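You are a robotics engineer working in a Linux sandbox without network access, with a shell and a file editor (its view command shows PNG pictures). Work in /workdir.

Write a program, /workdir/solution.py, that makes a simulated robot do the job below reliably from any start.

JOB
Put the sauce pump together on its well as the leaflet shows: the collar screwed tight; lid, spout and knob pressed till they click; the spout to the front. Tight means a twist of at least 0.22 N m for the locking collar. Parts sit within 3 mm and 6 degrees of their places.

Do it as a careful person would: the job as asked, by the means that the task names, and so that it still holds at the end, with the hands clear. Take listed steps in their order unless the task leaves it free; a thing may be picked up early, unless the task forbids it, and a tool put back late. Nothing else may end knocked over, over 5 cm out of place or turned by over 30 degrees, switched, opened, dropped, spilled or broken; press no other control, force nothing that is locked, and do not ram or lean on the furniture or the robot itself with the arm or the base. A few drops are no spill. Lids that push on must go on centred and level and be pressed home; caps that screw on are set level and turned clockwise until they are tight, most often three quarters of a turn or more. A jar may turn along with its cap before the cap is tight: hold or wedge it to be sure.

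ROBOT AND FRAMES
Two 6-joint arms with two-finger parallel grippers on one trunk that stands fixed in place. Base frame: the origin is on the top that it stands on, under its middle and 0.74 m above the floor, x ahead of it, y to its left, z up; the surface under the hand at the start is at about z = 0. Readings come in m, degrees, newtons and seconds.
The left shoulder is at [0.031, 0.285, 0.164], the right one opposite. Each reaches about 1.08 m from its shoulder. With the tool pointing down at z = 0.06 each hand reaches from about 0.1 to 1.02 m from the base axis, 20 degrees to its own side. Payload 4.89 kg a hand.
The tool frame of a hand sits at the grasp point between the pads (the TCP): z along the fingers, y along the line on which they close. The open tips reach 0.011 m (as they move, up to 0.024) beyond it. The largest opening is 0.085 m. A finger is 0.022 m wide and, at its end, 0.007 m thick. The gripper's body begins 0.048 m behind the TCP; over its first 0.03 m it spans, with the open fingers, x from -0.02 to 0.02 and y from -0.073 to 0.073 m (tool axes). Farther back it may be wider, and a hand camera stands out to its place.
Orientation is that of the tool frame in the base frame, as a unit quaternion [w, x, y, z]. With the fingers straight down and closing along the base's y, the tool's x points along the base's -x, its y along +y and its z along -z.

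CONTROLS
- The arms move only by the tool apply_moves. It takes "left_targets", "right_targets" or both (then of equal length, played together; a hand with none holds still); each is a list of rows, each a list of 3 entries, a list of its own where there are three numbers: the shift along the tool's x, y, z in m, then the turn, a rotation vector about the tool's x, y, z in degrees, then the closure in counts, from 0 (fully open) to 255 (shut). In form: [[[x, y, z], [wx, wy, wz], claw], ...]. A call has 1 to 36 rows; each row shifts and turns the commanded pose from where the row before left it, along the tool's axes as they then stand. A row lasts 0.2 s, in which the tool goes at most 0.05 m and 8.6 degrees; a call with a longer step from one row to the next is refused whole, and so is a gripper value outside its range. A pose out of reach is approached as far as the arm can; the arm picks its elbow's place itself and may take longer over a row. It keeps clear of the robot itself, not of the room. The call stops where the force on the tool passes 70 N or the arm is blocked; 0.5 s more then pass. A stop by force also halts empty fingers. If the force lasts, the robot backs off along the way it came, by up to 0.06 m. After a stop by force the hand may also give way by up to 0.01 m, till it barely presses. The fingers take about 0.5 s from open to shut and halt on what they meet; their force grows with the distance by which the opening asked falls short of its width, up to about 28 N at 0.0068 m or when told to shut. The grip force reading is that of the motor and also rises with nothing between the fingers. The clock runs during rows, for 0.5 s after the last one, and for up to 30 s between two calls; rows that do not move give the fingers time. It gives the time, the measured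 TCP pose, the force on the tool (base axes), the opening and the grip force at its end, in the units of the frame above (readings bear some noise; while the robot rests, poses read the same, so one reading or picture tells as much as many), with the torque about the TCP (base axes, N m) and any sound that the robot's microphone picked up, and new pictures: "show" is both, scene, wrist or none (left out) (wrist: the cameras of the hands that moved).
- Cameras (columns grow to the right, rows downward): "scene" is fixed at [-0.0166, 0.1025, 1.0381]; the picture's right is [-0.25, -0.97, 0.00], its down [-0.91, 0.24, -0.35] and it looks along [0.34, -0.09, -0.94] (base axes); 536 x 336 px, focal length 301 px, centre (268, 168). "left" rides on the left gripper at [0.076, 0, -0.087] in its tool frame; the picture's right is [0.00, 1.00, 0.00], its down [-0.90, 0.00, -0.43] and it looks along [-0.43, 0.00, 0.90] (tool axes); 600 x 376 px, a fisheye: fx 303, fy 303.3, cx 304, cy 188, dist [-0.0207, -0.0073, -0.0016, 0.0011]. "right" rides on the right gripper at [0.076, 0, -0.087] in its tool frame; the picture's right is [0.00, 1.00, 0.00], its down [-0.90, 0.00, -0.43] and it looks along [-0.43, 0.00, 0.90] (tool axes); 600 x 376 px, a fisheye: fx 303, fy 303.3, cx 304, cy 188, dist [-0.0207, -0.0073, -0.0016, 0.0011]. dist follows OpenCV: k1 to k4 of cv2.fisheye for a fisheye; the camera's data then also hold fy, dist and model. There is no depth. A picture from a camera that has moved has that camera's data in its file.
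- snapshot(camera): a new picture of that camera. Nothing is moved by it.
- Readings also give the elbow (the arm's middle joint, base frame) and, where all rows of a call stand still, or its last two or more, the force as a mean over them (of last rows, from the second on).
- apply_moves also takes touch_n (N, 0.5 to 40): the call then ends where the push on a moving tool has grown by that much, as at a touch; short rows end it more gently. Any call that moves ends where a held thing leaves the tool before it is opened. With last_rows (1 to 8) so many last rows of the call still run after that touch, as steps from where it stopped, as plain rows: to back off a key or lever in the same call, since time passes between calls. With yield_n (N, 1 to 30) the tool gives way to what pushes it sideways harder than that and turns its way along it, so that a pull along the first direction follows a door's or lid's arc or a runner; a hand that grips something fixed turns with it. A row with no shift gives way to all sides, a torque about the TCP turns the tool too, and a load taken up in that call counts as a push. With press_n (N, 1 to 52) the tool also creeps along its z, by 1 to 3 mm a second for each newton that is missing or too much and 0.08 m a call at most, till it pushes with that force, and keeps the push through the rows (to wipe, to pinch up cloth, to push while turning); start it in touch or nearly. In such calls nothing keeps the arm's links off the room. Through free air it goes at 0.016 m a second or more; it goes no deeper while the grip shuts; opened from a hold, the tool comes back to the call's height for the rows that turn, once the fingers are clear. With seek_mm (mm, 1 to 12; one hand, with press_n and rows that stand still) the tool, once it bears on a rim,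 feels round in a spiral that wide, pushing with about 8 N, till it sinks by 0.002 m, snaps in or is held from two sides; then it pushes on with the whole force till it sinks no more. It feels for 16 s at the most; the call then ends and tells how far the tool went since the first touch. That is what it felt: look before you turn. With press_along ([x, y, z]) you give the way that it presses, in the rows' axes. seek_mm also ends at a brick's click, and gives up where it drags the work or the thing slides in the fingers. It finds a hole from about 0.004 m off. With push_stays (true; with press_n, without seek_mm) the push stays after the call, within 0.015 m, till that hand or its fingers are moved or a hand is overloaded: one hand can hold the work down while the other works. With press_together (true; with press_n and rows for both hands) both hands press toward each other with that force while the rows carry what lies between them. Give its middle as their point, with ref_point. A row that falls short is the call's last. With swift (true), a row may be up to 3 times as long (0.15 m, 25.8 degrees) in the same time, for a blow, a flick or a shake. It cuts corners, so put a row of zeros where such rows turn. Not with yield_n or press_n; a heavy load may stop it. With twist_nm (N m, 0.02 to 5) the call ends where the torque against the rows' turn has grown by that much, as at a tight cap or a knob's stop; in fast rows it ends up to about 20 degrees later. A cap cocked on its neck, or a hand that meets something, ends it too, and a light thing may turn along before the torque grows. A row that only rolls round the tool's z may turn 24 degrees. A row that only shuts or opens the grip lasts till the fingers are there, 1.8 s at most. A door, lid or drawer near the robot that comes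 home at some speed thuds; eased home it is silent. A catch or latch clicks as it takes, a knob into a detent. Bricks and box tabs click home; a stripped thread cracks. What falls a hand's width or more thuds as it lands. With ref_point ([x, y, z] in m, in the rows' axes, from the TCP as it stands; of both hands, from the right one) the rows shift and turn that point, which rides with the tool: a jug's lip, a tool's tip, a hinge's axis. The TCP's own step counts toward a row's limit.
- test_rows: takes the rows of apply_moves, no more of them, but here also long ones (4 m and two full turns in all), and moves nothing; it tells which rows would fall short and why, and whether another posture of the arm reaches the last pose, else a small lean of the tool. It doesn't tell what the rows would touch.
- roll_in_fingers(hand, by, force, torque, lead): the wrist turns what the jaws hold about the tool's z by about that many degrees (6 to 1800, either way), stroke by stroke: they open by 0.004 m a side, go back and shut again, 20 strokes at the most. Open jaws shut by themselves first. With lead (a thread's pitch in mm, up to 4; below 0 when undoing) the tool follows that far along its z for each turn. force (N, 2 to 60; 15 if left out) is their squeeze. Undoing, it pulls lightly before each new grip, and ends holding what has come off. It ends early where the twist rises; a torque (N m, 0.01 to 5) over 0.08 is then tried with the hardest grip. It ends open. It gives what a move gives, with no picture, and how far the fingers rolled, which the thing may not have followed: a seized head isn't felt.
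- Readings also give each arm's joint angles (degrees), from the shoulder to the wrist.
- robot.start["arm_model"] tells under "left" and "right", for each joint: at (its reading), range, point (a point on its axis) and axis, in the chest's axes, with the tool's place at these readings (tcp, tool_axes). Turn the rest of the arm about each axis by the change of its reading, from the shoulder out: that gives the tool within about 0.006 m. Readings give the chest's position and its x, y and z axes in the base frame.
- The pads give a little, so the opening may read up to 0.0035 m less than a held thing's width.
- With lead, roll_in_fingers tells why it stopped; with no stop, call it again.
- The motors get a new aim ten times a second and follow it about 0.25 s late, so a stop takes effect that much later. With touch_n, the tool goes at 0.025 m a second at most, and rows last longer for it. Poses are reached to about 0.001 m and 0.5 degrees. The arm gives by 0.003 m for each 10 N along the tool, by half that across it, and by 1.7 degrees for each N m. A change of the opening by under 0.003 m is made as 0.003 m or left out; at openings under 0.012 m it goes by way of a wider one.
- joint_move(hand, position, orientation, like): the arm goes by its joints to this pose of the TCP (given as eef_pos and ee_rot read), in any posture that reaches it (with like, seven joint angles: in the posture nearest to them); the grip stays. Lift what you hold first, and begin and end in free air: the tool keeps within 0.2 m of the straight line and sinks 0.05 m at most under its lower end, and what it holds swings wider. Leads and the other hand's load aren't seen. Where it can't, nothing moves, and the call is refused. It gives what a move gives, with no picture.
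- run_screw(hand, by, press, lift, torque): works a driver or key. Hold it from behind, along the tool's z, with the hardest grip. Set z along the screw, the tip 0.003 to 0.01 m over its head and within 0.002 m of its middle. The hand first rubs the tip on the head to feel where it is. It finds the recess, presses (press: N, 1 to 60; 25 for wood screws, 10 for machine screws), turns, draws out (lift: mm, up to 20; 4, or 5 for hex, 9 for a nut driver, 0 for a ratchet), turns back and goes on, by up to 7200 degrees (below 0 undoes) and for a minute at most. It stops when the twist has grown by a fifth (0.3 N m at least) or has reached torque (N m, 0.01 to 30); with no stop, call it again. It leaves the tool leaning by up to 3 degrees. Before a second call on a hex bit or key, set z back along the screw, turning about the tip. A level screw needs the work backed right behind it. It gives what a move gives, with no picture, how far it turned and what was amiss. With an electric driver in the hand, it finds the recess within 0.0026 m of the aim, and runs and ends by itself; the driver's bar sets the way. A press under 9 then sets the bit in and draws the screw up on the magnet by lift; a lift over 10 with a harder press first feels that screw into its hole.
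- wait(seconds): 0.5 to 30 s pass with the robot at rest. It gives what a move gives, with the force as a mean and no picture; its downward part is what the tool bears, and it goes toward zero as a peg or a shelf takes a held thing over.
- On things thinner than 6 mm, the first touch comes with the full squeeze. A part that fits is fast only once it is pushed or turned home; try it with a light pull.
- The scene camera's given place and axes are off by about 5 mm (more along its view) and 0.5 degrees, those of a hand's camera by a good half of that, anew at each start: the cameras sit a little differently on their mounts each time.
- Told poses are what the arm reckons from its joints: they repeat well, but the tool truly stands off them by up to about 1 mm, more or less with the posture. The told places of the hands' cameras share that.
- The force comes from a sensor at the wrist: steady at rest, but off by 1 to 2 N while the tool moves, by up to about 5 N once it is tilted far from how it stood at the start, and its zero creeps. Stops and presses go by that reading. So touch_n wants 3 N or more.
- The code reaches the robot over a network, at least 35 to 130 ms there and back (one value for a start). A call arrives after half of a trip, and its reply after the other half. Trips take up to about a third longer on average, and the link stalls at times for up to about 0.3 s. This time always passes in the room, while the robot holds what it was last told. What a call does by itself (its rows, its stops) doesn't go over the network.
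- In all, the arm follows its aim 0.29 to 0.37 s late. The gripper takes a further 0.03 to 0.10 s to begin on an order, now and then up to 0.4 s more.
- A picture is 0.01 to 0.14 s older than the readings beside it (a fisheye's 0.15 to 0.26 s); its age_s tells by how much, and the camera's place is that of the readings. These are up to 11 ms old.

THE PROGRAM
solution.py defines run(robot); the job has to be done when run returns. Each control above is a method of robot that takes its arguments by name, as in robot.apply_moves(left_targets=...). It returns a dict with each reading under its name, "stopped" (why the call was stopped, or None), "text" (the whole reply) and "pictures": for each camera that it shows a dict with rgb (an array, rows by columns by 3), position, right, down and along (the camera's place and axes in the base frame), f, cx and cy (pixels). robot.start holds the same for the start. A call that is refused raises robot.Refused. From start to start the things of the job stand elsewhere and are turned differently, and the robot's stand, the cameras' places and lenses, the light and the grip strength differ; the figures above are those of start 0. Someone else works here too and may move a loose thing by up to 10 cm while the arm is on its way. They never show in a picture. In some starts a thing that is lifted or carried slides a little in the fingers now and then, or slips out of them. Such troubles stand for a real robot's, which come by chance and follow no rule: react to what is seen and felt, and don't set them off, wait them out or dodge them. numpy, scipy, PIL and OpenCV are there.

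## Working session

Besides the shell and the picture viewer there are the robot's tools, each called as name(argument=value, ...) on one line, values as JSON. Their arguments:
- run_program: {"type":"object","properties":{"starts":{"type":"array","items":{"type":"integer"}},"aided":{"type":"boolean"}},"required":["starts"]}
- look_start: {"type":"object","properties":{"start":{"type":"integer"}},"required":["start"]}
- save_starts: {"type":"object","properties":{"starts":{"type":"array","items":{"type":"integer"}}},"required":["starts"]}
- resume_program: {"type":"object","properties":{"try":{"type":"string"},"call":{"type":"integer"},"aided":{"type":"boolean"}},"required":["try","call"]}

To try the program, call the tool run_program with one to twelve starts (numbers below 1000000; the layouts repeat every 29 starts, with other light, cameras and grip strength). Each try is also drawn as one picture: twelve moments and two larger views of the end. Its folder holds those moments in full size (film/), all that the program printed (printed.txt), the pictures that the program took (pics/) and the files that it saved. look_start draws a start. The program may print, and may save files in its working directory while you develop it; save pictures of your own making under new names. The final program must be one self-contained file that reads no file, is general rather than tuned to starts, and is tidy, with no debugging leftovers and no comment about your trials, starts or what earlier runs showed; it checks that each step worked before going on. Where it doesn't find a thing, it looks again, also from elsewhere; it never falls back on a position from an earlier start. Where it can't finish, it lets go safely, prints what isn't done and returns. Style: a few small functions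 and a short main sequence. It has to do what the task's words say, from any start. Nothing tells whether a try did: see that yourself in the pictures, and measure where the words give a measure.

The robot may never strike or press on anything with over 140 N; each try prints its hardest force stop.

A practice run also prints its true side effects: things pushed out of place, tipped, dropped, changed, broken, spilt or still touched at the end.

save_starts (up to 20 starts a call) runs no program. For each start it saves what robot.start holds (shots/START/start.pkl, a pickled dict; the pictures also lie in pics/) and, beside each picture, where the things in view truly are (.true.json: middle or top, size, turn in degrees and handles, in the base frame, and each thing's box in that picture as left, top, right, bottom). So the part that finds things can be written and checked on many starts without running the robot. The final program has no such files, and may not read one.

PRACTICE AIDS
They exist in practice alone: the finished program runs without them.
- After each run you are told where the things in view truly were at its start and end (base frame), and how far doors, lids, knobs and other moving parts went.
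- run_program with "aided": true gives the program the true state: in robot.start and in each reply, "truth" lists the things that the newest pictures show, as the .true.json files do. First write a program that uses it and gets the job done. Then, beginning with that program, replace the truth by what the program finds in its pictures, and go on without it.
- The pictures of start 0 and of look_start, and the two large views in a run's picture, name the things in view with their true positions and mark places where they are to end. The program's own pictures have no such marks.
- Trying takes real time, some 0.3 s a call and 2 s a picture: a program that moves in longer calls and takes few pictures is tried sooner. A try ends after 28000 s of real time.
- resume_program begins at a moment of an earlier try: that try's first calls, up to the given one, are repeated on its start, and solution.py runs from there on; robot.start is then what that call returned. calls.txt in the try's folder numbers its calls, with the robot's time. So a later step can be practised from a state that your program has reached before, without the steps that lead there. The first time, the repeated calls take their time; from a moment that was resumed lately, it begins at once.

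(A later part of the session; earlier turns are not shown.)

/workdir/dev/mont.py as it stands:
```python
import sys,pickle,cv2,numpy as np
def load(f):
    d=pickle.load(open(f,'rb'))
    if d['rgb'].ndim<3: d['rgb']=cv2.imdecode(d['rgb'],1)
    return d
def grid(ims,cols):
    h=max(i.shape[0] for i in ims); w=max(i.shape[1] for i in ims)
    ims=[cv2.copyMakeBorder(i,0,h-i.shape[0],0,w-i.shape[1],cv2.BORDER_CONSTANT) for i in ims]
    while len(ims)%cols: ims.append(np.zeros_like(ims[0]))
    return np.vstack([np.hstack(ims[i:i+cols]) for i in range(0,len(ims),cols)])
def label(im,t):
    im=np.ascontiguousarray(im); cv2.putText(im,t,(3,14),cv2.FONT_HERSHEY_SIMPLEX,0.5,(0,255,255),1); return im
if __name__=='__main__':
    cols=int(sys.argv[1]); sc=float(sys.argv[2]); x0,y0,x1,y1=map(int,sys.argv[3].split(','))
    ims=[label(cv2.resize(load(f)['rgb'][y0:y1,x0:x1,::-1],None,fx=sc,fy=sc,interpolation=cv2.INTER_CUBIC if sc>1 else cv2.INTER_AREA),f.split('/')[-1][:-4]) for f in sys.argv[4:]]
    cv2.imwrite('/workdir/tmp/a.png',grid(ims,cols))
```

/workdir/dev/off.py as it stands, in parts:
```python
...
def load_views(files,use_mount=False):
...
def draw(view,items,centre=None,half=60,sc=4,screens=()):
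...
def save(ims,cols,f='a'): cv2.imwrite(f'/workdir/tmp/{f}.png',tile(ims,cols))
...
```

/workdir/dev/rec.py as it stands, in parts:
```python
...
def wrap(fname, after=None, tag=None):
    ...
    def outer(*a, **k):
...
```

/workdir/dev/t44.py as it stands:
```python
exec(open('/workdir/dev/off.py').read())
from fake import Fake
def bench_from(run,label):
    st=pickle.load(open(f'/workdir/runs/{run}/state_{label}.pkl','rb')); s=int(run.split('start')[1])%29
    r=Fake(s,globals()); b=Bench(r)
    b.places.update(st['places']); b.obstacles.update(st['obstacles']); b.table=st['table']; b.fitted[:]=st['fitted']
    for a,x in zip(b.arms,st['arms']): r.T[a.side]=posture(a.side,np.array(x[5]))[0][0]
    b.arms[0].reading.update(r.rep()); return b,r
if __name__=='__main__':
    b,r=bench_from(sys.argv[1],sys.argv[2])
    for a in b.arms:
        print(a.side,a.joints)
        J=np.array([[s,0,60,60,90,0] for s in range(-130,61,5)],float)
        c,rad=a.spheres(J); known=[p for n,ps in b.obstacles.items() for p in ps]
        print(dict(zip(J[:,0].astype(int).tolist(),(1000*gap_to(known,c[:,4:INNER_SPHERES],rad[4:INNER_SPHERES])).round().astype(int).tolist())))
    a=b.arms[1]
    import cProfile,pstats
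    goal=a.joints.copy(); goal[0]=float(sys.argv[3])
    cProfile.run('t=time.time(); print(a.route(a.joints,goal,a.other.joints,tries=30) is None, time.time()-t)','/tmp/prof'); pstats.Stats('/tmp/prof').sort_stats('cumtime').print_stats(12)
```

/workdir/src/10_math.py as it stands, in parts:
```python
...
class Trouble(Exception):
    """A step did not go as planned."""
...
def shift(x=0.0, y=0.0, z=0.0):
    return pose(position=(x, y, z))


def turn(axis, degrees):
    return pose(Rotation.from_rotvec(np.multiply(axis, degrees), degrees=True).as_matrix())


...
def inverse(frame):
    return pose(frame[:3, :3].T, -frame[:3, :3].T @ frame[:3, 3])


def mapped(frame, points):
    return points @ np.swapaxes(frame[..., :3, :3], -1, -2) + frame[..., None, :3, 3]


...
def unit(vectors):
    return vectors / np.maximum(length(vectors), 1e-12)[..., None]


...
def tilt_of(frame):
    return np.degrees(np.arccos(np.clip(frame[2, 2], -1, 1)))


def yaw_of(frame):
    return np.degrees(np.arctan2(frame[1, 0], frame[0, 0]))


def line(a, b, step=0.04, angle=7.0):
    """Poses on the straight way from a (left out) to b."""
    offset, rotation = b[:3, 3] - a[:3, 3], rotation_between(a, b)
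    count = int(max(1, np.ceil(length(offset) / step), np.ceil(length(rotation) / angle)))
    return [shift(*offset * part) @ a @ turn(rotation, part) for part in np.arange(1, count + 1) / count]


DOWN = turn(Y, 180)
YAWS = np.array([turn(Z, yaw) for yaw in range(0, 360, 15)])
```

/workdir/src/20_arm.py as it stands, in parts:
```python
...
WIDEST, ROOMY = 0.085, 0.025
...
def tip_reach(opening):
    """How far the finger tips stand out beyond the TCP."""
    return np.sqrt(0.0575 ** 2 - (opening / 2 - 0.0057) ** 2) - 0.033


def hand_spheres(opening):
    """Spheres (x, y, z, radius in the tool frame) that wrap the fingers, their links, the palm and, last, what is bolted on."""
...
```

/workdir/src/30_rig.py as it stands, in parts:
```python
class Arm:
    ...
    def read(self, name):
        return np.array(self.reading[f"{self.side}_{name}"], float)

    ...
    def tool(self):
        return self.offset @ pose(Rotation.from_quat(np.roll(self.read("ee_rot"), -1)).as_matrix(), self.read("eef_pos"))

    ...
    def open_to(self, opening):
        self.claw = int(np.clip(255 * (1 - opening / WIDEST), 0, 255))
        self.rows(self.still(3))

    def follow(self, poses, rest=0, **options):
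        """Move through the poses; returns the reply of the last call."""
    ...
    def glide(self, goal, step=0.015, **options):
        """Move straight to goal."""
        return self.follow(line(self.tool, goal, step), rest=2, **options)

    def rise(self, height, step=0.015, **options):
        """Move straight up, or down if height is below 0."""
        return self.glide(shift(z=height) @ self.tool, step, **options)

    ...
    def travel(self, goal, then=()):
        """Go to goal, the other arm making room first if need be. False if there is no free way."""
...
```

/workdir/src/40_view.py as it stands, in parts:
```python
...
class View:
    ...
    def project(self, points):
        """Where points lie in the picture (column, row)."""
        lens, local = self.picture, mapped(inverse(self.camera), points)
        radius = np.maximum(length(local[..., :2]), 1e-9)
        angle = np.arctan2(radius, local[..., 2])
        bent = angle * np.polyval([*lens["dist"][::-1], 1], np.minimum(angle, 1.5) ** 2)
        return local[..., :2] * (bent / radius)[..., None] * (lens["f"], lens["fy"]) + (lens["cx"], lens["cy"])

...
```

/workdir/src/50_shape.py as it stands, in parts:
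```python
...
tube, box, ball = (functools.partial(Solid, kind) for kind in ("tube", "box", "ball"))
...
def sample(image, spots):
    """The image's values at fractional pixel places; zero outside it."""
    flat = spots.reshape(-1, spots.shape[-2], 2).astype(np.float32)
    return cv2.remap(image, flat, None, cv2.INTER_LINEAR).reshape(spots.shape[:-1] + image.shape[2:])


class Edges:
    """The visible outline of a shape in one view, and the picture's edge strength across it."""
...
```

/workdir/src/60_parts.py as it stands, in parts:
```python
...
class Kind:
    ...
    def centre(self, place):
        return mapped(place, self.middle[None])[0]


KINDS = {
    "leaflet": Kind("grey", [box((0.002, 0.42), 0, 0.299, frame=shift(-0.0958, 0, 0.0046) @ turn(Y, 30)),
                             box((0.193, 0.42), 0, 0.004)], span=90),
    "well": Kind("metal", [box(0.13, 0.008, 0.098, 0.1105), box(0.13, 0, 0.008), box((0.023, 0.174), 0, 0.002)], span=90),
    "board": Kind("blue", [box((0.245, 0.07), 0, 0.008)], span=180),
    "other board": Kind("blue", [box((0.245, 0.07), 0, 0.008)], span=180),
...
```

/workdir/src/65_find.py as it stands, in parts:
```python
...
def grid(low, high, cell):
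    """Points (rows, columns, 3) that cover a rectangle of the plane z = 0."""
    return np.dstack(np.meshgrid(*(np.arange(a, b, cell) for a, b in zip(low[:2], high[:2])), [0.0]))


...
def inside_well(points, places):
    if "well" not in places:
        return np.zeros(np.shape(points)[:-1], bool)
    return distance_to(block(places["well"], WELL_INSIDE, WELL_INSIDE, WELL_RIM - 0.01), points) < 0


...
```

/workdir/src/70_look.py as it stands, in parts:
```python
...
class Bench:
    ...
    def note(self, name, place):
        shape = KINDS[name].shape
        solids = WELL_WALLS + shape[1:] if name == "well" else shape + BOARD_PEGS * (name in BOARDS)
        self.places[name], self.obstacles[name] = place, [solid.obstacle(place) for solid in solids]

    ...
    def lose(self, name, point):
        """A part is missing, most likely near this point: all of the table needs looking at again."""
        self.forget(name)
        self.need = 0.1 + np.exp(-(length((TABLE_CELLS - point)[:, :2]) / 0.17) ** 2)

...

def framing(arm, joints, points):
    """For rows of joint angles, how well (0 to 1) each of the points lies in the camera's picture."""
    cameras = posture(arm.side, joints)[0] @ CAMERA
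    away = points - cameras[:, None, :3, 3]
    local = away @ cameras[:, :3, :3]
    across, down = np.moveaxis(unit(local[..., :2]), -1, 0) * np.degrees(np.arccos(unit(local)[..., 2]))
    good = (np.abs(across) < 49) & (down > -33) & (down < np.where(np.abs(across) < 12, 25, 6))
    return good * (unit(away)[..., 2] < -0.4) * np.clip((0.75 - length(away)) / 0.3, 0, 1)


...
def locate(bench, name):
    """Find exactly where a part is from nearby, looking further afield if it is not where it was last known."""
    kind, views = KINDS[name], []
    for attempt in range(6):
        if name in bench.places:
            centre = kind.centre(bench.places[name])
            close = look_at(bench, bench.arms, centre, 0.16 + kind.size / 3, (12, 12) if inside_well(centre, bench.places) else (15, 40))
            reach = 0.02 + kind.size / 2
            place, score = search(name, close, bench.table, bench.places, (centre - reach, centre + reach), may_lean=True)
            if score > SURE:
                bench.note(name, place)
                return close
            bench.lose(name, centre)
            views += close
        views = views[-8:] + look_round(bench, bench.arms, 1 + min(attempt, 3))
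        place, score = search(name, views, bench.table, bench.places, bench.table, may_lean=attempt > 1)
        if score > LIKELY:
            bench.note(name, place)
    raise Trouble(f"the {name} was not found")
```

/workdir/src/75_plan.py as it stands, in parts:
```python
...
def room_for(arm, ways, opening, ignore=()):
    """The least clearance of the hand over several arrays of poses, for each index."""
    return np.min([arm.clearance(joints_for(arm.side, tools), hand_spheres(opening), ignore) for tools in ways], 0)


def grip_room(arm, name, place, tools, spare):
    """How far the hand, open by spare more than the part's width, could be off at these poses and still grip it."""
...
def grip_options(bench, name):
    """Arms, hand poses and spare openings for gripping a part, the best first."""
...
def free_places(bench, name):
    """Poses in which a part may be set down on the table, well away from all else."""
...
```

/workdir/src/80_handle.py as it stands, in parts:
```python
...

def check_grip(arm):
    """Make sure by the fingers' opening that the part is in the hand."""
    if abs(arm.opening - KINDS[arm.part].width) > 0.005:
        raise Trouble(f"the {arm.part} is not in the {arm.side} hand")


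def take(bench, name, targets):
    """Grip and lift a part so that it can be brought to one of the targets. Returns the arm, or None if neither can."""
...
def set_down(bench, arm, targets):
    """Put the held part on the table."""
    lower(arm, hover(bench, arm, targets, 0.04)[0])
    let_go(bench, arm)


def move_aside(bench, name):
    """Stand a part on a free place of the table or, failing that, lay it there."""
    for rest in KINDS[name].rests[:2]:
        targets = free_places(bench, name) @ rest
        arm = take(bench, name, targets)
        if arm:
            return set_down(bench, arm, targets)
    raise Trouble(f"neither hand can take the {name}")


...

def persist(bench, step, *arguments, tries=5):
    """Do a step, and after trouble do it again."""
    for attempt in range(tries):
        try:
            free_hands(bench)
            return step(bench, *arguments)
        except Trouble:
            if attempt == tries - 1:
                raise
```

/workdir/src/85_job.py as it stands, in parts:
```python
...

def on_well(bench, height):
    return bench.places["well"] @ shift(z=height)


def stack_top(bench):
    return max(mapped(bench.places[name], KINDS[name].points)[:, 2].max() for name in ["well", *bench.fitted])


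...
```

```bash
cd /workdir/dev; cat > t45.py <<'E'
exec(open('/workdir/dev/t44.py').read().split("if __name__")[0])
b,r=bench_from('035_start2','survey')
W=b.places['well']; print(W[:3,3],yaw_of(W)); B=KINDS['ball'].centre(b.places['ball']); print(B, mapped(inverse(W),B[None]))
for off in [(27,39),(39,39),(46,46),(0,46),(20,30),(0,30),(10,10)]:
    top=mapped(W,np.array([[off[0]/1e3,off[1]/1e3,0.024]]))[0]
    inward=unit((W[:3,3]-top)*(1,1,0))
    res=[]
    for lean in range(0,36,5):
        tools=shift(*top)@turn(np.cross(Z,inward),lean)@YAWS@DOWN@shift(z=-tip_reach(0))
        res.append([round(1000*room_for(a,[tools],0,('ball',)).max(),1) for a in b.arms])
    print(off,res)
print(hand_spheres(0)[:,[1,2,3]][hand_spheres(0)[:,1]>0].round(4)[::2], tip_reach(0))
E
python3 t45.py
```

```text
[0.3077 0.0009 0.    ] -0.1189963550922634
[0.3353 0.0402 0.0155] [[0.0275 0.0394 0.0155]]
(27, 39) [[np.float64(-6.0), np.float64(-6.0)], [np.float64(-9.2), np.float64(-9.2)], [np.float64(-9.5), np.float64(-9.5)], [np.float64(-6.0), np.float64(-6.0)], [np.float64(-2.5), np.float64(-2.5)], [np.float64(1.8), np.float64(1.8)], [np.float64(6.3), np.float64(6.3)], [np.float64(3.5), np.float64(3.5)]]
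(39, 39) [[np.float64(-6.0), np.float64(-6.0)], [np.float64(-9.0), np.float64(-9.0)], [np.float64(-9.9), np.float64(-9.9)], [np.float64(-9.4), np.float64(-9.4)], [np.float64(-5.6), np.float64(-5.6)], [np.float64(-1.9), np.float64(-1.9)], [np.float64(2.7), np.float64(2.7)], [np.float64(3.3), np.float64(3.3)]]
(46, 46) [[np.float64(-12.1), np.float64(-12.1)], [np.float64(-8.6), np.float64(-8.6)], [np.float64(-5.2), np.float64(-5.2)], [np.float64(-8.5), np.float64(-8.5)], [np.float64(-10.0), np.float64(-10.0)], [np.float64(-8.0), np.float64(-8.0)], [np.float64(-3.8), np.float64(-3.8)], [np.float64(-0.8), np.float64(-0.8)]]
(0, 46) [[np.float64(-9.0), np.float64(-9.0)], [np.float64(-5.2), np.float64(-5.2)], [np.float64(-1.8), np.float64(-1.8)], [np.float64(-1.6), np.float64(-1.6)], [np.float64(-2.4), np.float64(-2.4)], [np.float64(-0.6), np.float64(-0.6)], [np.float64(2.2), np.float64(2.2)], [np.float64(-0.6), np.float64(-0.6)]]
(20, 30) [[np.float64(-9.4), np.float64(-9.4)], [np.float64(-6.7), np.float64(-6.7)], [np.float64(-4.5), np.float64(-4.5)], [np.float64(0.0), np.float64(0.0)], [np.float64(5.4), np.float64(5.4)], [np.float64(5.3), np.float64(5.3)], [np.float64(2.8), np.float64(2.8)], [np.float64(-0.2), np.float64(-0.2)]]
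(0, 30) [[np.float64(2.1), np.float64(2.1)], [np.float64(1.5), np.float64(1.5)], [np.float64(0.7), np.float64(0.7)], [np.float64(2.4), np.float64(2.4)], [np.float64(3.1), np.float64(3.1)], [np.float64(0.5), np.float64(0.4)], [np.float64(-3.9), np.float64(-3.8)], [np.float64(-4.4), np.float64(-4.4)]]
(10, 10) [[np.float64(-0.6), np.float64(-0.6)], [np.float64(5.4), np.float64(5.4)], [np.float64(6.9), np.float64(6.9)], [np.float64(1.6), np.float64(0.3)], [np.float64(-3.4), np.float64(-4.7)], [np.float64(-7.9), np.float64(-7.9)], [np.float64(-9.5), np.float64(-9.5)], [np.float64(-9.1), np.float64(-9.1)]]
[[ 0.0035  0.0207  0.0035]
 [ 0.0035  0.0207  0.0035]
 [ 0.0068  0.0122  0.0068]
 [ 0.0068  0.0049  0.0068]
 [ 0.0068 -0.0024  0.0068]
 [ 0.0068 -0.0098  0.0068]
 [ 0.009  -0.0188  0.008 ]
 [ 0.0135 -0.0394  0.008 ]
 [ 0.018  -0.06    0.008 ]
 [ 0.026  -0.0243  0.006 ]
 [ 0.0302 -0.0298  0.006 ]
 [ 0.0345 -0.0353  0.006 ]
 [ 0.0387 -0.0409  0.006 ]
 [ 0.0429 -0.0464  0.006 ]
 [ 0.0471 -0.0519  0.006 ]
 [ 0.0514 -0.0575  0.006 ]
 [ 0.0556 -0.063   0.006 ]
 [ 0.028  -0.082   0.018 ]] 0.0242167807552994
```

```bash
cd /workdir/dev; cat > t46.py <<'E'
exec(open('/workdir/dev/t44.py').read().split("if __name__")[0])
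b,r=bench_from('035_start2','survey')
W=b.places['well']; b.arms=b.arms[:1]
for off in [(27,39),(24,34),(21,30),(17,25),(10,15),(15,39),(0,39),(0,33),(0,25),(33,33),(27,27)]:
    P=W@shift(off[0]/1e3,off[1]/1e3,0.008); b.note('ball',P); t=time.time()
    o=next(grip_options(b,'ball'),None)
    print(off,o and (round(180-tilt_of(o[1])),o[2],(1000*grip_room(o[0],'ball',P,o[1][None],o[2])).round(1)),round(time.time()-t))
E
python3 t46.py
```

```text
(27, 39) None 1
(24, 34) (27, 0.008, array([-0.2])) 1
(21, 30) None 1
(17, 25) (18, 0.008, array([1.])) 1
(10, 15) (9, 0.008, array([1.9])) 1
(15, 39) (24, 0.008, array([-0.4])) 1
(0, 39) None 1
(0, 33) None 1
(0, 25) None 1
(33, 33) (30, 0.008, array([-0.7])) 1
(27, 27) (29, 0.008, array([-0.1])) 1
```

```bash
cd /workdir; python3 - <<'E'
s=open('src/80_handle.py').read()
old=s[s.index("def move_aside"):s.index("def persist")]
new='''def drag_inward(bench, name):
    """Roll or drag a part from the well's wall toward its middle with the shut finger tips, swinging the hand in the well's mouth."""
    kind, place = KINDS[name], bench.places[name]
    top = np.r_[kind.centre(place)[:2], mapped(place, kind.points)[:, 2].max()]
    mouth = on_well(bench, top[2] + 0.085)[:3, 3]
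    inward = unit((mouth - top) * (1, 1, 0))
    ways = [shift(*tip) @ turn(np.cross(Z, inward), np.degrees(np.arctan((mouth - tip) @ inward / 0.085)))
            @ YAWS @ DOWN @ shift(z=-tip_reach(0)) for tip in top + np.outer((-0.002, 0.013, 0.028), inward)]
    options = [(room, arm, index) for arm in bench.arms for index, room in enumerate(room_for(arm, ways, 0, (name,))) if room > 0]
    for _, arm, index in sorted(options, key=lambda option: -option[0])[:6]:
        first, last = ways[0][index], ways[-1][index]
        if arm.travel(shift(z=0.11) @ first, [first, last]):
            arm.open_to(0)
            arm.glide(shift(z=0.008) @ first, 0.005, touch_n=6)
            arm.rise(-0.012, 0.001, touch_n=3)
            arm.follow(line(arm.tool, last, 0.001), press_n=4)
            arm.rise(0.01, 0.002)
            arm.rise(0.11)
            return arm.open_to(WIDEST)


def move_aside(bench, name):
    """Stand a part on a free place of the table or, failing that, lay it there."""
    for rest in KINDS[name].rests[:2]:
        targets = free_places(bench, name) @ rest
        arm = take(bench, name, targets)
        if arm:
            return set_down(bench, arm, targets)
    if inside_well(KINDS[name].centre(bench.places[name]), bench.places):
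        drag_inward(bench, name)
    raise Trouble(f"neither hand can take the {name}")


def free_hands(bench):
    """After trouble: put down what a hand still holds, if need be right where it is, and get the open hands up from the things."""
    for arm in bench.arms:
        if holds(arm):
            arm.rise(max(0.25 - arm.tool[2, 3], 0.04), touch_n=15)
            with contextlib.suppress(Trouble):
                set_down(bench, arm, free_places(bench, arm.part))
        if holds(arm):
            arm.rise(-arm.tool[2, 3], touch_n=5)
        if arm.part:
            bench.lose(arm.part, arm.tool[:3, 3])
            arm.part = None
            arm.open_to(arm.opening + 0.01)
        if arm.claw:
            arm.rise(max(0.15 - arm.tool[2, 3], 0.05))
            arm.open_to(WIDEST)


'''
s=s.replace(old,new)
s=s.replace('''def check_grip(arm):
    """Make sure by the fingers' opening that the part is in the hand."""
    if abs(arm.opening - KINDS[arm.part].width) > 0.005:
''','''def holds(arm):
    """Whether the fingers' opening shows that the part they took is still between them."""
    return arm.part is not None and abs(arm.opening - KINDS[arm.part].width) < 0.005


def check_grip(arm):
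    if not holds(arm):
''')
open('src/80_handle.py','w').write(s)
s=open('src/85_job.py').read()
blk=s[s.index("def on_well"):s.index("def stack_top")]
s=s.replace(blk,'')
open('src/85_job.py','w').write(s)
s=open('src/70_look.py').read()
s=s.replace("def framing(arm",blk+"def framing(arm")
s=s.replace('''            reach = 0.02 + kind.size / 2
''','''            if not close:
                raise Trouble(f"neither hand can get near the {name}")
            reach = 0.02 + kind.size / 2
''')
open('src/70_look.py','w').write(s)
E
cat >> dev/rec.py <<'E'
wrap("drag_inward", tag=lambda b, name: "drag_" + name)
E
cat > tmp/stop_after_empty.py <<'E'

def fit_part(bench, name):
    raise Trouble("stop")
E
python3 dev/res.py 035_start2 survey tmp/stop_after_empty.py
```

```text
call 34 []
```

resume_program(try="035_start2", call=34, aided=true)

```text
start 2: the program ran to its end; ended at 270 s after 48 calls; force stops 0; side effects: none; picture: runs/036_start2/film.png
truly, at the start (base frame, m): pump barrel middle [0.346, 0.234, 0.048], turned -63.0 degrees; pump spring middle [0.145, 0.043, 0.025], turned -172.0 degrees; pump plunger middle [0.251, 0.311, 0.061], turned -119.0 degrees; portion ring middle [0.401, -0.083, 0.008], turned 84.0 degrees; well lid middle [0.404, -0.212, 0.017], turned -93.0 degrees; locking collar middle [0.423, -0.358, 0.013], turned -21.0 degrees; spout head middle [0.078, -0.203, 0.01], turned -106.0 degrees; pump knob middle [0.259, -0.111, 0.013], turned -177.0 degrees; leaflet middle [0.6, 0.065, 0.133], turned -89.0 degrees
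truly, at the end (base frame, m): pump barrel middle [0.346, 0.234, 0.048], turned -63.0 degrees; valve ball middle [0.44, 0.44, 0.008], turned -28.0 degrees; pump spring middle [0.145, 0.043, 0.025], turned -172.0 degrees; pump plunger middle [0.251, 0.311, 0.061], turned -119.0 degrees; portion ring middle [0.401, -0.083, 0.008], turned 84.0 degrees; well lid middle [0.404, -0.212, 0.017], turned -93.0 degrees; locking collar middle [0.423, -0.358, 0.013], turned -21.0 degrees; spout head middle [0.078, -0.203, 0.01], turned -106.0 degrees; pump knob middle [0.259, -0.111, 0.013], turned -177.0 degrees; drying board middle [0.207, 0.232, 0.012], turned -119.0 degrees; leaflet middle [0.6, 0.065, 0.133], turned -89.0 degrees
T#46 neither hand can take the ball
T#59 neither hand can take the ball
Not done: stop. Still to fit: lid, barrel, ball, spring, plunger, collar, ring, spout, knob.
```

```bash
cd /workdir; cut -c1-220 runs/036_start2/log.txt | head -70
```

```text
  118 > move_aside aside_ball
  118 > locate see_ball
  126   #35 l {'left_': 23} c 0 tcp [358.2  66.1  84.6] F [-0.2  0.5 -0.2] Tz 0.02 o 85.0 q6 75.5 | 
  128   view v001_see_ball left
  136   #37 l {'left_': 19} c 0 tcp [322.1  64.1 124.1] F [ 0.   0.2 -0.2] Tz 0.01 o 85.0 q6 155.3 | 
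  138   view v002_see_ball left
  139 search ball 2 0.55 [334.3  39.6  15.4] t0.0 y-0 TRUE [335.  39.  16.] t0 y29.0 foot 0.008
  140 plan ball None
  140 > drag_inward drag_ball
  153   #39 l {'left_': 29} c 0 tcp [327.9  31.4 155. ] F [ 0.  -1.9 -1.9] Tz 0.12 o 85.0 q6 10.6 | 
  157   #40 l {'left_': 3} c 255 tcp [327.9  31.5 154.9] F [-0.1 -2.2 -1.7] Tz 0.12 o 0.0 q6 10.6 | 
  165   #41 l {'left_': 23, 'touch': 6} c 255 tcp [328.4  29.8  52.7] F [ 0.3 -2.2 -1.7] Tz 0.14 o 0.0 q6 10.6 | 
  170   #42 l {'left_': 15, 'touch': 3} c 255 tcp [328.8  29.5  47.6] F [-0.1 -2.5 -0.6] Tz 0.12 o 0.0 q6 10.7 | stopped in row 8 (left hand): the force on the tool changed by as much as was asked; the commanded pose now
  181   #43 l {'left_': 22, 'press': 4} c 255 tcp [316.7  14.8  41.8] F [ 0.1 -1.2 -0.2] Tz 0.03 o 0.0 q6 3.0 | 
  184   #44 l {'left_': 8} c 255 tcp [316.4  15.2  51.3] F [ 0.1 -0.9 -1.3] Tz 0.02 o 0.0 q6 3.0 | 
  188   #45 l {'left_': 10} c 255 tcp [316.4  15.3 161.5] F [-0.1 -0.9 -1.3] Tz 0.02 o 0.0 q6 3.0 | 
  190   #46 l {'left_': 3} c 0 tcp [316.4  15.3 161.4] F [-0.2 -1.2 -1. ] Tz 0.02 o 85.0 q6 3.0 | 
  190 TROUBLE move_aside neither hand can take the ball
  190 > move_aside aside_ball
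  190 > locate see_ball
  198   #47 l {'left_': 31} c 0 tcp [360.1  64.3  85.2] F [0.  0.4 0. ] Tz 0.02 o 85.0 q6 75.9 | 
  200   view v003_see_ball left
  209   #49 l {'left_': 36} c 0 tcp [309.2  51.  199. ] F [ 0.  -0.1 -0.6] Tz -0.01 o 85.0 q6 -119.2 | 
  213   #50 l {'left_': 11} c 0 tcp [300.   48.5  85.3] F [-0.1  0.  -0.3] Tz 0.01 o 85.0 q6 -154.9 | 
  214   view v004_see_ball left
  214 search ball 2 0.51 [326.2  29.6  15.9] t0.0 y-0 TRUE [327.  29.  16.] t107 y-72.0 foot 0.004
  216 plan ball None
  216 > drag_inward drag_ball
  224   #52 l {'left_': 33} c 0 tcp [321.5  23.6 155.4] F [-0.1 -1.6 -1.2] Tz 0.08 o 85.0 q6 7.8 | 
  226   #53 l {'left_': 3} c 255 tcp [321.5  23.6 155.4] F [ 0.1 -1.7 -1.1] Tz 0.09 o 0.0 q6 7.8 | 
  232   #54 l {'left_': 23, 'touch': 6} c 255 tcp [321.7  24.1  55.8] F [ 0.1 -1.3 -1.2] Tz 0.08 o 0.0 q6 7.8 | 
  235   #55 l {'left_': 14, 'touch': 3} c 255 tcp [321.7  23.7  48.6] F [-0.1 -2.3 -0.2] Tz 0.11 o 0.0 q6 7.8 | stopped in row 10 (left hand): the force on the tool changed by as much as was asked; the commanded pose now
  244   #56 l {'left_': 23, 'press': 4} c 255 tcp [311.5   6.6  44.1] F [-0.3 -0.5  0.6] Tz 0.02 o 0.0 q6 -0.5 | 
  249   #57 l {'left_': 8} c 255 tcp [311.4   6.7  53.3] F [-0.1 -0.4 -0.5] Tz 0.01 o 0.0 q6 -0.5 | 
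  253   #58 l {'left_': 10} c 255 tcp [311.    6.4 163.6] F [-0.2 -0.1 -0.6] Tz 0.0 o 0.0 q6 -0.4 | 
  255   #59 l {'left_': 3} c 0 tcp [311.    6.5 163.5] F [-0.3 -0.1 -0.8] Tz -0.01 o 85.0 q6 -0.4 | 
  255 TROUBLE move_aside neither hand can take the ball
  255 > move_aside aside_ball
  255 > locate see_ball
  263   #60 l {'left_': 31} c 0 tcp [292.1  39.6  85.7] F [-0.2 -0.3 -0.1] Tz 0.01 o 85.0 q6 -153.1 | 
  264   view v005_see_ball left
  272   #62 l {'left_': 30} c 0 tcp [345.1  10.3 124.8] F [-0.2 -0.1 -0.1] Tz 0.03 o 85.0 q6 -5.4 | 
  274   view v006_see_ball left
  274 search ball 2 0.49 [320.   17.8  15.9] t0.0 y-0 TRUE [320.  17.  16.] t145 y-90.0 foot 0.003
  276 plan ball ('left', 'hand tilt', 15, 'held', '[-4.2  1.4 28.5] t165.4 y46', 0.008)
  281   #64 l {'left_': 17} c 0 tcp [318.5  15.9 146.4] F [ 0.1 -1.4 -1.4] Tz 0.04 o 85.0 q6 -86.4 | 
  283   view v007_aside_ball left
  283 still_there True TRUE [320.  17.  16.] t145 y-90.0 foot 0.003
  284   #66 l {'left_': 3} c 183 tcp [318.5  15.9 146.4] F [ 0.2 -1.  -1.2] Tz 0.04 o 24.5 q6 -86.4 | 
  285   #67 l {'left_': 3} c 183 tcp [317.5  15.8 146.3] F [ 0.2 -0.8 -1.4] Tz 0.04 o 24.5 q6 -86.3 | 
  289   #68 l {'left_': 24, 'touch': 6} c 183 tcp [317.9  16.2  38. ] F [ 0.7 -3.3  0.1] Tz 0.12 o 24.5 q6 -86.6 | 
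  290   #69 l {'left_': 3} c 255 tcp [318.   16.2  38. ] F [-0.1 -1.5 -0.9] Tz 0.04 o 16.0 q6 -86.7 | 
  293   #70 l {'left_': 13} c 255 tcp [317.4  16.5 148. ] F [ 0.2 -1.2 -1.5] Tz 0.02 o 16.0 q6 -86.6 | 
  298   #71 l {'left_': 20} c 255 tcp [440.9 436.9  67.2] F [-0.3 -0.5 -1. ] Tz 0.03 o 16.0 q6 -88.5 | 
  298 > measure_held held_ball
  299   view v008_held_ball left
  308   #73 r {'right': 36} c 0 tcp [537.5 251.8 210. ] F [ 0.1 -0.4  0.1] Tz -0.11 o 85.0 q6 -46.2 | 
  310   #74 r {'right': 8} c 0 tcp [467.2 339.9 143.9] F [-0.3 -0.1  0.2] Tz -0.16 o 85.0 q6 -53.3 | 
  312   view v009_held_ball right
  312 best_fit 2 [440.3 439.7  38.4] t0.1 y60 -> [440.7 438.7  37.1] t0.2 y60 0.4 ['TRUE [440. 438.  45.] t146 y-28.0 foot 0.033']
  316   #76 r {'right': 15} c 0 tcp [387.9  95.8 400.6] F [0.5 0.  0. ] Tz -0.01 o 85.0 q6 -53.5 | 
  317   #77 l {'left_': 3} c 255 tcp [440.2 438.   70.2] F [ 0.5 -0.8 -1.4] Tz 0.04 o 16.0 q6 -88.2 | 
  318   #78 l {'left_': 3} c 255 tcp [440.2 438.   70.1] F [ 0.9 -0.9 -1.1] Tz 0.06 o 16.0 q6 -88.7 | 
  321   #79 l {'left_': 13, 'touch': 6} c 255 tcp [440.6 439.   30.1] F [ 0.9 -1.1  0.7] Tz 0.03 o 16.0 q6 -88.9 | 
  321 lower True -0.1
  322   #80 l {'left_': 3} c 171 tcp [440.9 439.1  29.1] F [ 0.3 -0.7 -0.8] Tz 0.04 o 28.4 q6 -88.9 | 
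  324   #81 l {'left_': 8} c 171 tcp [449.  420.3 105.6] F [-0.2 -0.7 -1.2] Tz 0.02 o 28.4 q6 -85.8 | 
  325   #82 l {'left_': 3} c 0 tcp [448.8 420.2 106.4] F [-0.2 -0.4 -1.5] Tz 0.02 o 85.0 q6 -85.8 | 
```

```bash
cd /workdir; grep -v "  view\|  #" runs/035_start20/log.txt | cut -c1-200 | head -50; python3 - <<'E'
import json,glob
for f in glob.glob('shots/20/pics/*scene*.true.json'):
    for o in json.load(open(f))['things']: print(o)
E
```

```text
   76 found 6 {'leaflet': 0.54, 'well': 0.59, 'board': 0.7, 'other board': 0.66, 'lid': 0.63, 'knob': 0.57, 'ring': 0.49, 'collar': 0.57, 'barrel': 0.51, 'spout': 0.21, 'plunger': 0.4, 'spring': 0.49,
  342 found 18 {'leaflet': 0.56, 'well': 0.73, 'board': 0.82, 'other board': 0.8, 'lid': 0.68, 'knob': 0.78, 'ring': 0.8, 'collar': 0.65, 'barrel': 0.61, 'spout': 0.41, 'plunger': 0.49, 'spring': 0.68
  342 STATE survey call 34 MB 414
  342 [(array([0.003 , 0.0028, 0.0035]), array([ 0.0006,  0.0003, -0.0002])), (array([-0.0039,  0.0016, -0.0059]), array([-0.0006, -0.0003,  0.0002]))] [308.  249.8   0. ] t0.0 y-0
  342 > move_aside aside_spout
  342 > locate see_spout
  378 search spout 2 0.0 None TRUE [320. 208.  15.] t102 y16.0 foot -0.005
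  388 search spout 3 0.26 [292.6 189.7  21.4] t0.0 y159 TRUE [320. 208.  15.] t102 y16.0 foot -0.005
  410 search spout 2 0.32 [292.2 191.4  21.6] t0.0 y139 TRUE [320. 208.  15.] t102 y16.0 foot -0.005
  434 search spout 7 0.28 [306.  202.   21.4] t0.0 y116 TRUE [320. 208.  15.] t102 y16.0 foot -0.005
  451 search spout 2 0.0 None TRUE [320. 208.  15.] t102 y16.0 foot -0.005
  479 search spout 11 0.31 [304.4 206.7  22.4] t16.2 y122 TRUE [320. 208.  15.] t102 y16.0 foot -0.005
  494 search spout 2 0.0 None TRUE [320. 208.  15.] t102 y16.0 foot -0.005
  533 search spout 12 0.29 [300.2 202.5  20.1] t17.7 y128 TRUE [320. 208.  15.] t102 y16.0 foot -0.005
  549 search spout 2 0.3 [292.6 175.1   9.7] t90.0 y-21 TRUE [320. 208.  15.] t102 y16.0 foot -0.005
  584 search spout 12 0.28 [296.6 203.9  21. ] t0.0 y123 TRUE [320. 208.  15.] t102 y16.0 foot -0.005
  599 search spout 2 0.0 None TRUE [320. 208.  15.] t102 y16.0 foot -0.005
  636 search spout 12 0.3 [303.4 202.3  21.3] t0.0 y122 TRUE [320. 208.  15.] t102 y16.0 foot -0.005
  636 TROUBLE locate the spout was not found
  636 > move_aside aside_spout
  636 > locate see_spout
  652 search spout 2 0.29 [354.1 170.3   9.7] t90.0 y-162 TRUE [320. 208.  15.] t102 y16.0 foot -0.005
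  660 search spout 3 0.25 [290.6 197.6  21.4] t0.0 y126 TRUE [320. 208.  15.] t102 y16.0 foot -0.005
  680 search spout 5 0.37 [317.6 205.3  22. ] t0.0 y95 TRUE [320. 208.  15.] t102 y16.0 foot -0.005
  693 search spout 2 0.38 [314.3 208.   21.4] t0.0 y97 TRUE [320. 208.  15.] t102 y16.0 foot -0.005
  695 plan spout ('left', 'hand tilt', 15, 'held', '[-1.3  0.  38.9] t165.0 y-0', 0.016)
  700 still_there True TRUE [320. 208.  15.] t102 y16.0 foot -0.005
  708 TROUBLE move_aside the spout is not in the left hand
  713 > move_aside aside_spout
  713 > locate see_spout
  720 search spout 1 0.18 [293.5 194.4  21.5] t0.0 y126 TRUE [316. 208.  15.] t104 y18.0 foot -0.006
  735 search spout 3 0.26 [292.9 204.7  21.4] t0.0 y123 TRUE [316. 208.  15.] t104 y18.0 foot -0.006
  746 search spout 2 0.0 None TRUE [316. 208.  15.] t104 y18.0 foot -0.006
  770 search spout 8 0.29 [292.9 205.2  21.3] t0.0 y123 TRUE [316. 208.  15.] t104 y18.0 foot -0.006
  784 search spout 2 0.27 [345.6 176.5   9.7] t90.0 y-149 TRUE [316. 208.  15.] t104 y18.0 foot -0.006
  822 search spout 12 0.38 [312.9 206.9  26. ] t9.2 y99 TRUE [316. 208.  15.] t104 y18.0 foot -0.006
  842 search spout 2 0.33 [284.5 189.4  19.7] t9.8 y150 TRUE [316. 208.  15.] t104 y18.0 foot -0.006
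  843 plan spout ('left', 'hand tilt', 20, 'held', '[-8.3  0.  39.3] t150.0 y-49', 0.016)
  850 still_there True TRUE [316. 208.  15.] t104 y18.0 foot -0.006
  860 TROUBLE move_aside the spout is not in the left hand
  865 > move_aside aside_spout
  865 > locate see_spout
  875 search spout 1 0.17 [301.4 125.5  21.5] t0.0 y-116 TRUE [314. 208.  15.] t101 y25.0 foot -0.005
  889 search spout 3 0.28 [301.4 200.5  21.5] t0.0 y125 TRUE [314. 208.  15.] t101 y25.0 foot -0.005
  906 search spout 2 0.31 [354.6 171.8   9.9] t90.0 y-156 TRUE [314. 208.  15.] t101 y25.0 foot -0.005
  929 search spout 8 0.37 [308.4 212.7  28.6] t19.6 y108 TRUE [314. 208.  15.] t101 y25.0 foot -0.005
  944 search spout 2 0.0 None TRUE [314. 208.  15.] t101 y25.0 foot -0.005
  986 search spout 12 0.41 [306.9 209.9  19.6] t11.8 y104 TRUE [314. 208.  15.] t101 y25.0 foot -0.005
 1005 search spout 2 0.0 None TRUE [314. 208.  15.] t101 y25.0 foot -0.005
 1044 search spout 12 0.35 [314.  207.7  24. ] t3.7 y106 TRUE [314. 208.  15.] t101 y25.0 foot -0.005
{'name': 'pump barrel', 'centre': [0.171, 0.26, 0.048], 'size': [0.041, 0.041, 0.095], 'yaw': 49.0, 'tilt': 0, 'foot_top_z': [0.0, 0.095], 'box': [211, 183, 225, 215]}
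{'name': 'valve ball', 'centre': [0.172, 0.542, 0.008], 'size': [0.016, 0.016, 0.016], 'yaw': 169.0, 'tilt': 0, 'foot_top_z': [0.0, 0.016]}
{'name': 'pump spring', 'centre': [0.391, 0.359, 0.025], 'size': [0.022, 0.022, 0.05], 'yaw': -13.0, 'tilt': 0, 'foot_top_z': [0.0, 0.05], 'box': [234, 127, 242, 139]}
{'name': 'pump plunger', 'centre': [0.25, 0.608, 0.061], 'size': [0.024, 0.024, 0.105], 'yaw': -77.0, 'tilt': 0, 'foot_top_z': [0.008, 0.113], 'box': [132, 106, 147, 134]}
{'name': 'portion ring', 'centre': [0.173, 0.194, 0.008], 'size': [0.025, 0.025, 0.015], 'yaw': 147.0, 'tilt': 0, 'foot_top_z': [0.0, 0.015], 'box': [234, 215, 245, 227]}
{'name': 'well lid', 'centre': [0.474, 0.014, 0.017], 'size': [0.13, 0.13, 0.033], 'yaw': 130.0, 'tilt': 0, 'foot_top_z': [0.0, 0.033], 'box': [330, 153, 388, 196]}
{'name': 'locking collar', 'centre': [0.404, -0.129, 0.013], 'size': [0.051, 0.051, 0.025], 'yaw': 150.0, 'tilt': 0, 'foot_top_z': [0.0, 0.025], 'box': [385, 205, 408, 229]}
{'name': 'spout head', 'centre': [0.32, 0.208, 0.015], 'size': [0.028, 0.113, 0.043], 'yaw': 16.0, 'tilt': 102, 'foot_top_z': [-0.005, 0.035], 'box': [247, 170, 288, 192]}
{'name': 'pump knob', 'centre': [0.157, -0.121, 0.013], 'size': [0.038, 0.038, 0.026], 'yaw': -27.0, 'tilt': 0, 'foot_top_z': [0.0, 0.026], 'box': [339, 285, 357, 303]}
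{'name': 'leaflet', 'centre': [0.589, 0.375, 0.133], 'size': [0.42, 0.193, 0.265], 'yaw': -96.0, 'tilt': 0, 'foot_top_z': [0.0, 0.265], 'box': [204, 0, 351, 149]}
{'name': 'drying board', 'centre': [0.27, 0.52, 0.012], 'size': [0.24, 0.07, 0.024], 'yaw': -77.0, 'tilt': 0, 'foot_top_z': [0.0, 0.024], 'box': [128, 123, 212, 163]}
{'name': 'drying board', 'centre': [0.253, -0.01, 0.011], 'size': [0.25, 0.07, 0.022], 'yaw': -90.0, 'tilt': 0, 'foot_top_z': [0.0, 0.022], 'box': [276, 204, 378, 278]}
```

```bash
cd /workdir/dev; cat > t47.py <<'E'
exec(open('/workdir/dev/off.py').read())
fs=sorted(glob.glob('/workdir/runs/035_start20/v*see_spout.pkl'))[:14]
vs=load_views(fs,True)
ims=[draw(v,[],(0.32,0.195,0.015),half=80,sc=2.2) for v in vs if 60<v.project(np.array([[.32,.195,.015]]))[0,0]<540][:9]
save(ims,3)
E
python3 t47.py
```

```text
(no output)
```

View /workdir/tmp/a.png

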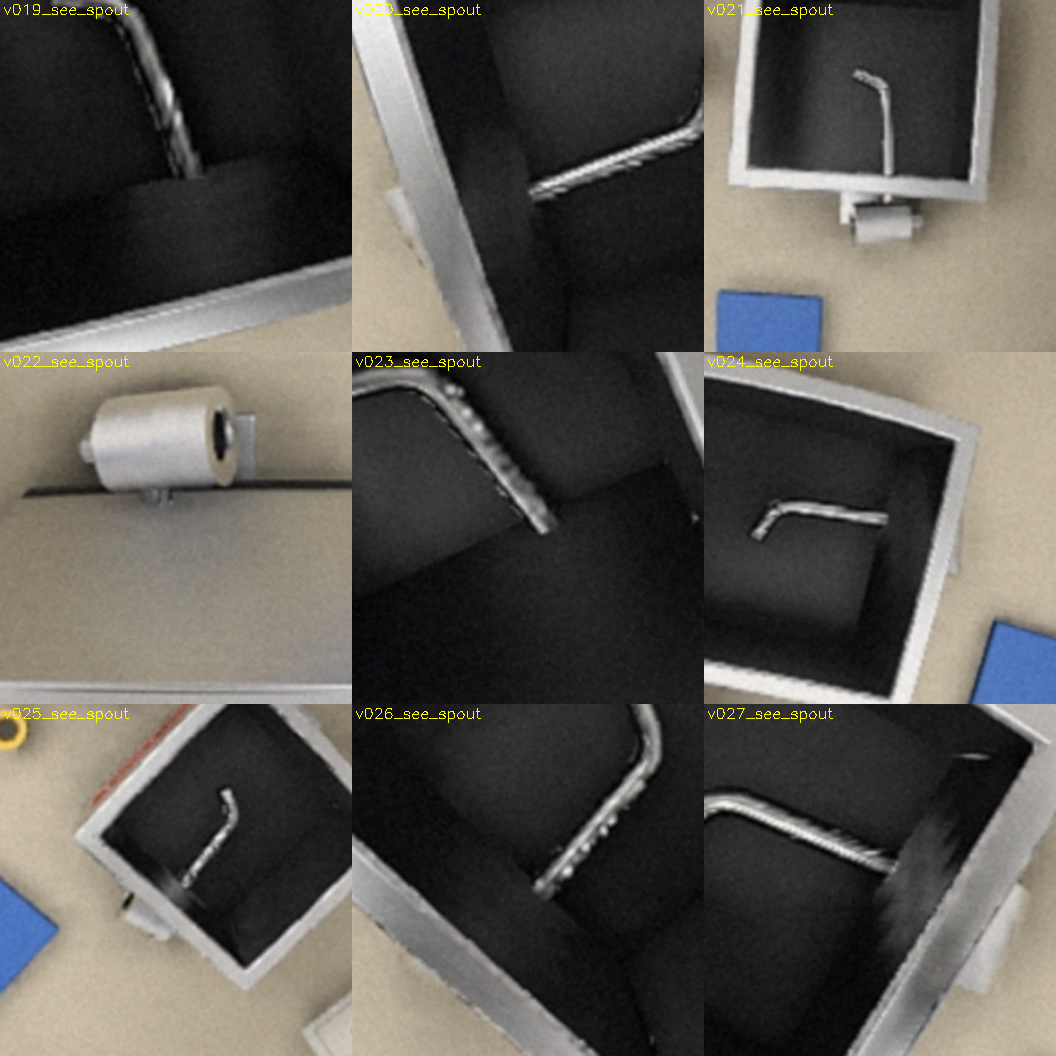

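```bash
cd /workdir/dev; cat > t48.py <<'E'
exec(open('/workdir/dev/off.py').read())
ims=[]
for s in (4,10,15,16,17,18):
    for n in ('barrel','ball','spring'):
        fs=sorted(glob.glob(f'/workdir/runs/035_start{s}/v*peek_{n}.pkl'))[:1]
        v=load_views(fs,True)[0]; W=v.d['places']['well']
        ims.append(draw(v,[],W[:3,3]+0.1*Z,half=40,sc=2.5))
save(ims,6)
E
python3 t48.py
```

```text
(no output)
```

View /workdir/tmp/a.png

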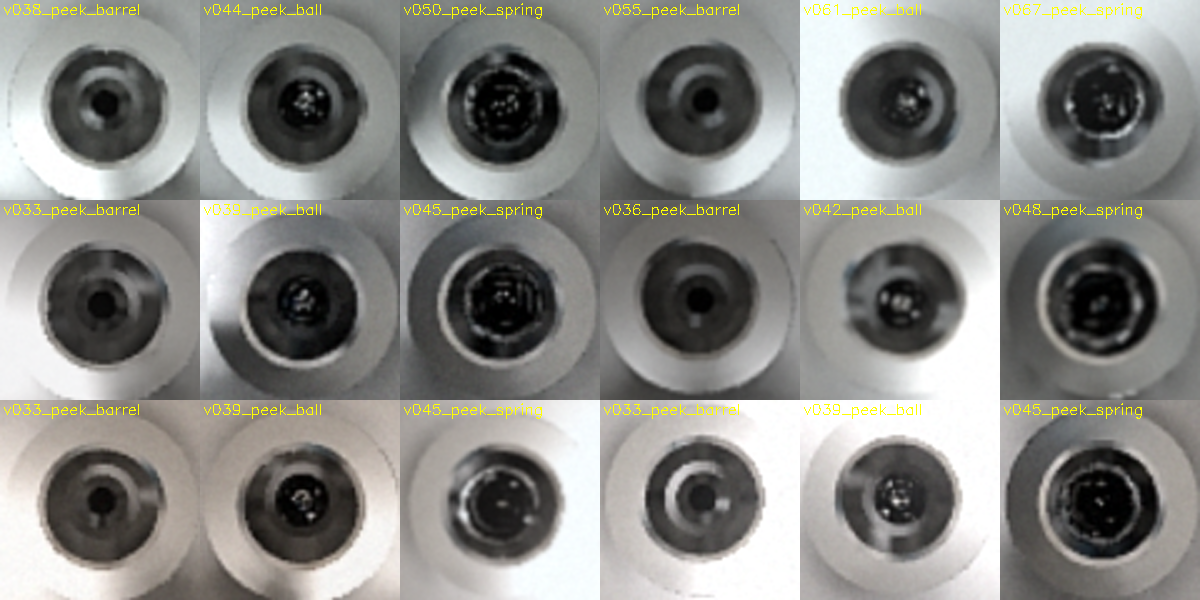

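```bash
cd /workdir; grep -h "heard" runs/03[25]_*/log.txt | sed 's/.*heard/heard/' | cut -c1-60 | sort | uniq -c; for d in runs/035_start{4,10,15,16,17,18} runs/032_start{1,6,7,8,9,11,12,13}; do echo $d $(grep "heard\|STATE" $d/log.txt | sed 's/.*heard: /h:/; s/.*STATE \([a-z]*\).*/[\1]/' | cut -c1-12 | tr '\n' ' '); done
cd dev; cat > t49.py <<'E'
exec(open('/workdir/dev/off.py').read())
for s in (4,10,15,16,17,18):
    row=[]
    for n in ('barrel','ball','spring'):
        fs=sorted(glob.glob(f'/workdir/runs/035_start{s}/v*peek_{n}.pkl'))[:1]
        v=load_views(fs,True)[0]; W=v.d['places']['well']
        g=v.picture['rgb'].mean(-1).astype(np.float32)
        disc=grid((-.003,-.003),(.0031,.0031),.0005).reshape(-1,3)+0.053*Z
        a=sample(g,v.project(mapped(W,disc))[None])[0]
        ring=[sample(g,v.project(mapped(W@YAWS,np.array([[r,0,0.097]]))[:,0])[None])[0].mean() for r in (0.006,0.007,0.008,0.009,0.01,0.011,0.012,0.013)]
        e=Edges([tube(0.02,0.097,0.098)],W,v); 
        row.append((n,int(np.ptp(a)),int(a.std()),np.round(ring).astype(int).tolist()))
    print(s,*row)
E
python3 t49.py
```

```text
      2 heard: pop
      1 heard: pop / stopped in row 2 (right hand): the torque grew 
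     46 heard: snap
     10 heard: thud
runs/035_start4 [survey] h:snap [lid] [barrel] h:thud [ball] [spring] [plunger] [collar] [screwed] [ring] h:snap [spout] h:snap [knob]
runs/035_start10 [survey] h:snap [lid] [barrel] h:thud [ball] [spring] [plunger] [collar] [screwed] [ring] h:snap [spout] h:snap [knob]
runs/035_start15 [survey] h:snap [lid] [barrel] h:thud [ball] [spring] [plunger] [collar] [screwed] [ring] h:snap [spout] h:snap [knob]
runs/035_start16 [survey] h:snap [lid] [barrel] h:thud [ball] [spring] [plunger] [collar] [screwed] [ring] h:snap [spout]
runs/035_start17 [survey] h:snap [lid] [barrel] [ball] [spring] [plunger] [collar] [screwed] [ring] h:snap [spout] h:snap [knob]
runs/035_start18 [survey] h:snap [lid] [barrel] h:thud [ball] [spring] [plunger] [collar] [screwed] [ring] h:snap [spout] h:snap [knob]
runs/032_start1 [survey] h:snap [lid] [barrel] h:thud [ball] [spring] [plunger] [collar] [screwed] [ring] h:snap [spout] h:snap [knob]
runs/032_start6 [survey] h:snap [lid] [barrel] [ball] [spring] [plunger] [collar] [screwed] [ring] h:snap [spout] h:snap [knob]
runs/032_start7 [survey] h:snap [lid] [barrel] h:thud [ball] [spring] [plunger] [collar] h:pop / stop h:snap [screwed] [ring] h:snap [spout] h:snap [knob]
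runs/032_start8 [survey] h:snap [lid] [barrel] h:thud [ball] [spring] [plunger] [collar] [screwed] [ring] h:snap [spout] h:snap [knob]
runs/032_start9 [survey] h:snap [lid] [barrel] h:thud [ball] [spring] [plunger] [collar] h:pop h:snap [screwed] [ring] h:snap [spout] h:snap [knob]
runs/032_start11 [survey] h:snap [lid] [barrel] [ball] [spring] [plunger] [collar] [screwed] [ring] h:snap [spout] h:snap [knob]
runs/032_start12 [survey] h:snap [lid] [barrel] h:thud [ball] [spring] [plunger] [collar] [screwed] [ring] h:snap [spout] h:snap [knob]
runs/032_start13 [survey] h:snap [lid] [barrel] [ball] [spring] [plunger] [collar] h:pop [screwed] h:snap [ring] h:snap [spout] h:snap [knob]
4 ('barrel', 53, 6, [71, 85, 91, 87, 70, 62, 60, 57]) ('ball', 155, 31, [19, 38, 56, 58, 51, 46, 46, 45]) ('spring', 82, 21, [5, 9, 24, 48, 50, 41, 35, 36])
10 ('barrel', 46, 6, [54, 64, 69, 69, 60, 50, 47, 45]) ('ball', 138, 29, [36, 42, 60, 71, 74, 63, 53, 51]) ('spring', 100, 20, [27, 23, 32, 64, 90, 70, 55, 54])
15 ('barrel', 34, 3, [41, 59, 73, 72, 63, 59, 57, 53]) ('ball', 128, 28, [11, 21, 35, 36, 34, 33, 32, 29]) ('spring', 102, 23, [11, 9, 19, 40, 57, 41, 32, 33])
16 ('barrel', 27, 4, [35, 38, 49, 53, 50, 43, 39, 40]) ('ball', 120, 31, [35, 51, 69, 74, 74, 75, 72, 68]) ('spring', 61, 18, [6, 10, 23, 49, 65, 53, 35, 29])
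17 ('barrel', 23, 2, [53, 60, 80, 84, 79, 64, 60, 57]) ('ball', 115, 27, [9, 26, 62, 68, 68, 56, 53, 50]) ('spring', 80, 18, [31, 39, 55, 76, 88, 85, 74, 65])
18 ('barrel', 72, 13, [76, 81, 102, 119, 113, 90, 71, 69]) ('ball', 181, 38, [62, 79, 92, 93, 85, 81, 77, 78]) ('spring', 103, 20, [7, 9, 18, 47, 66, 48, 33, 37])
```

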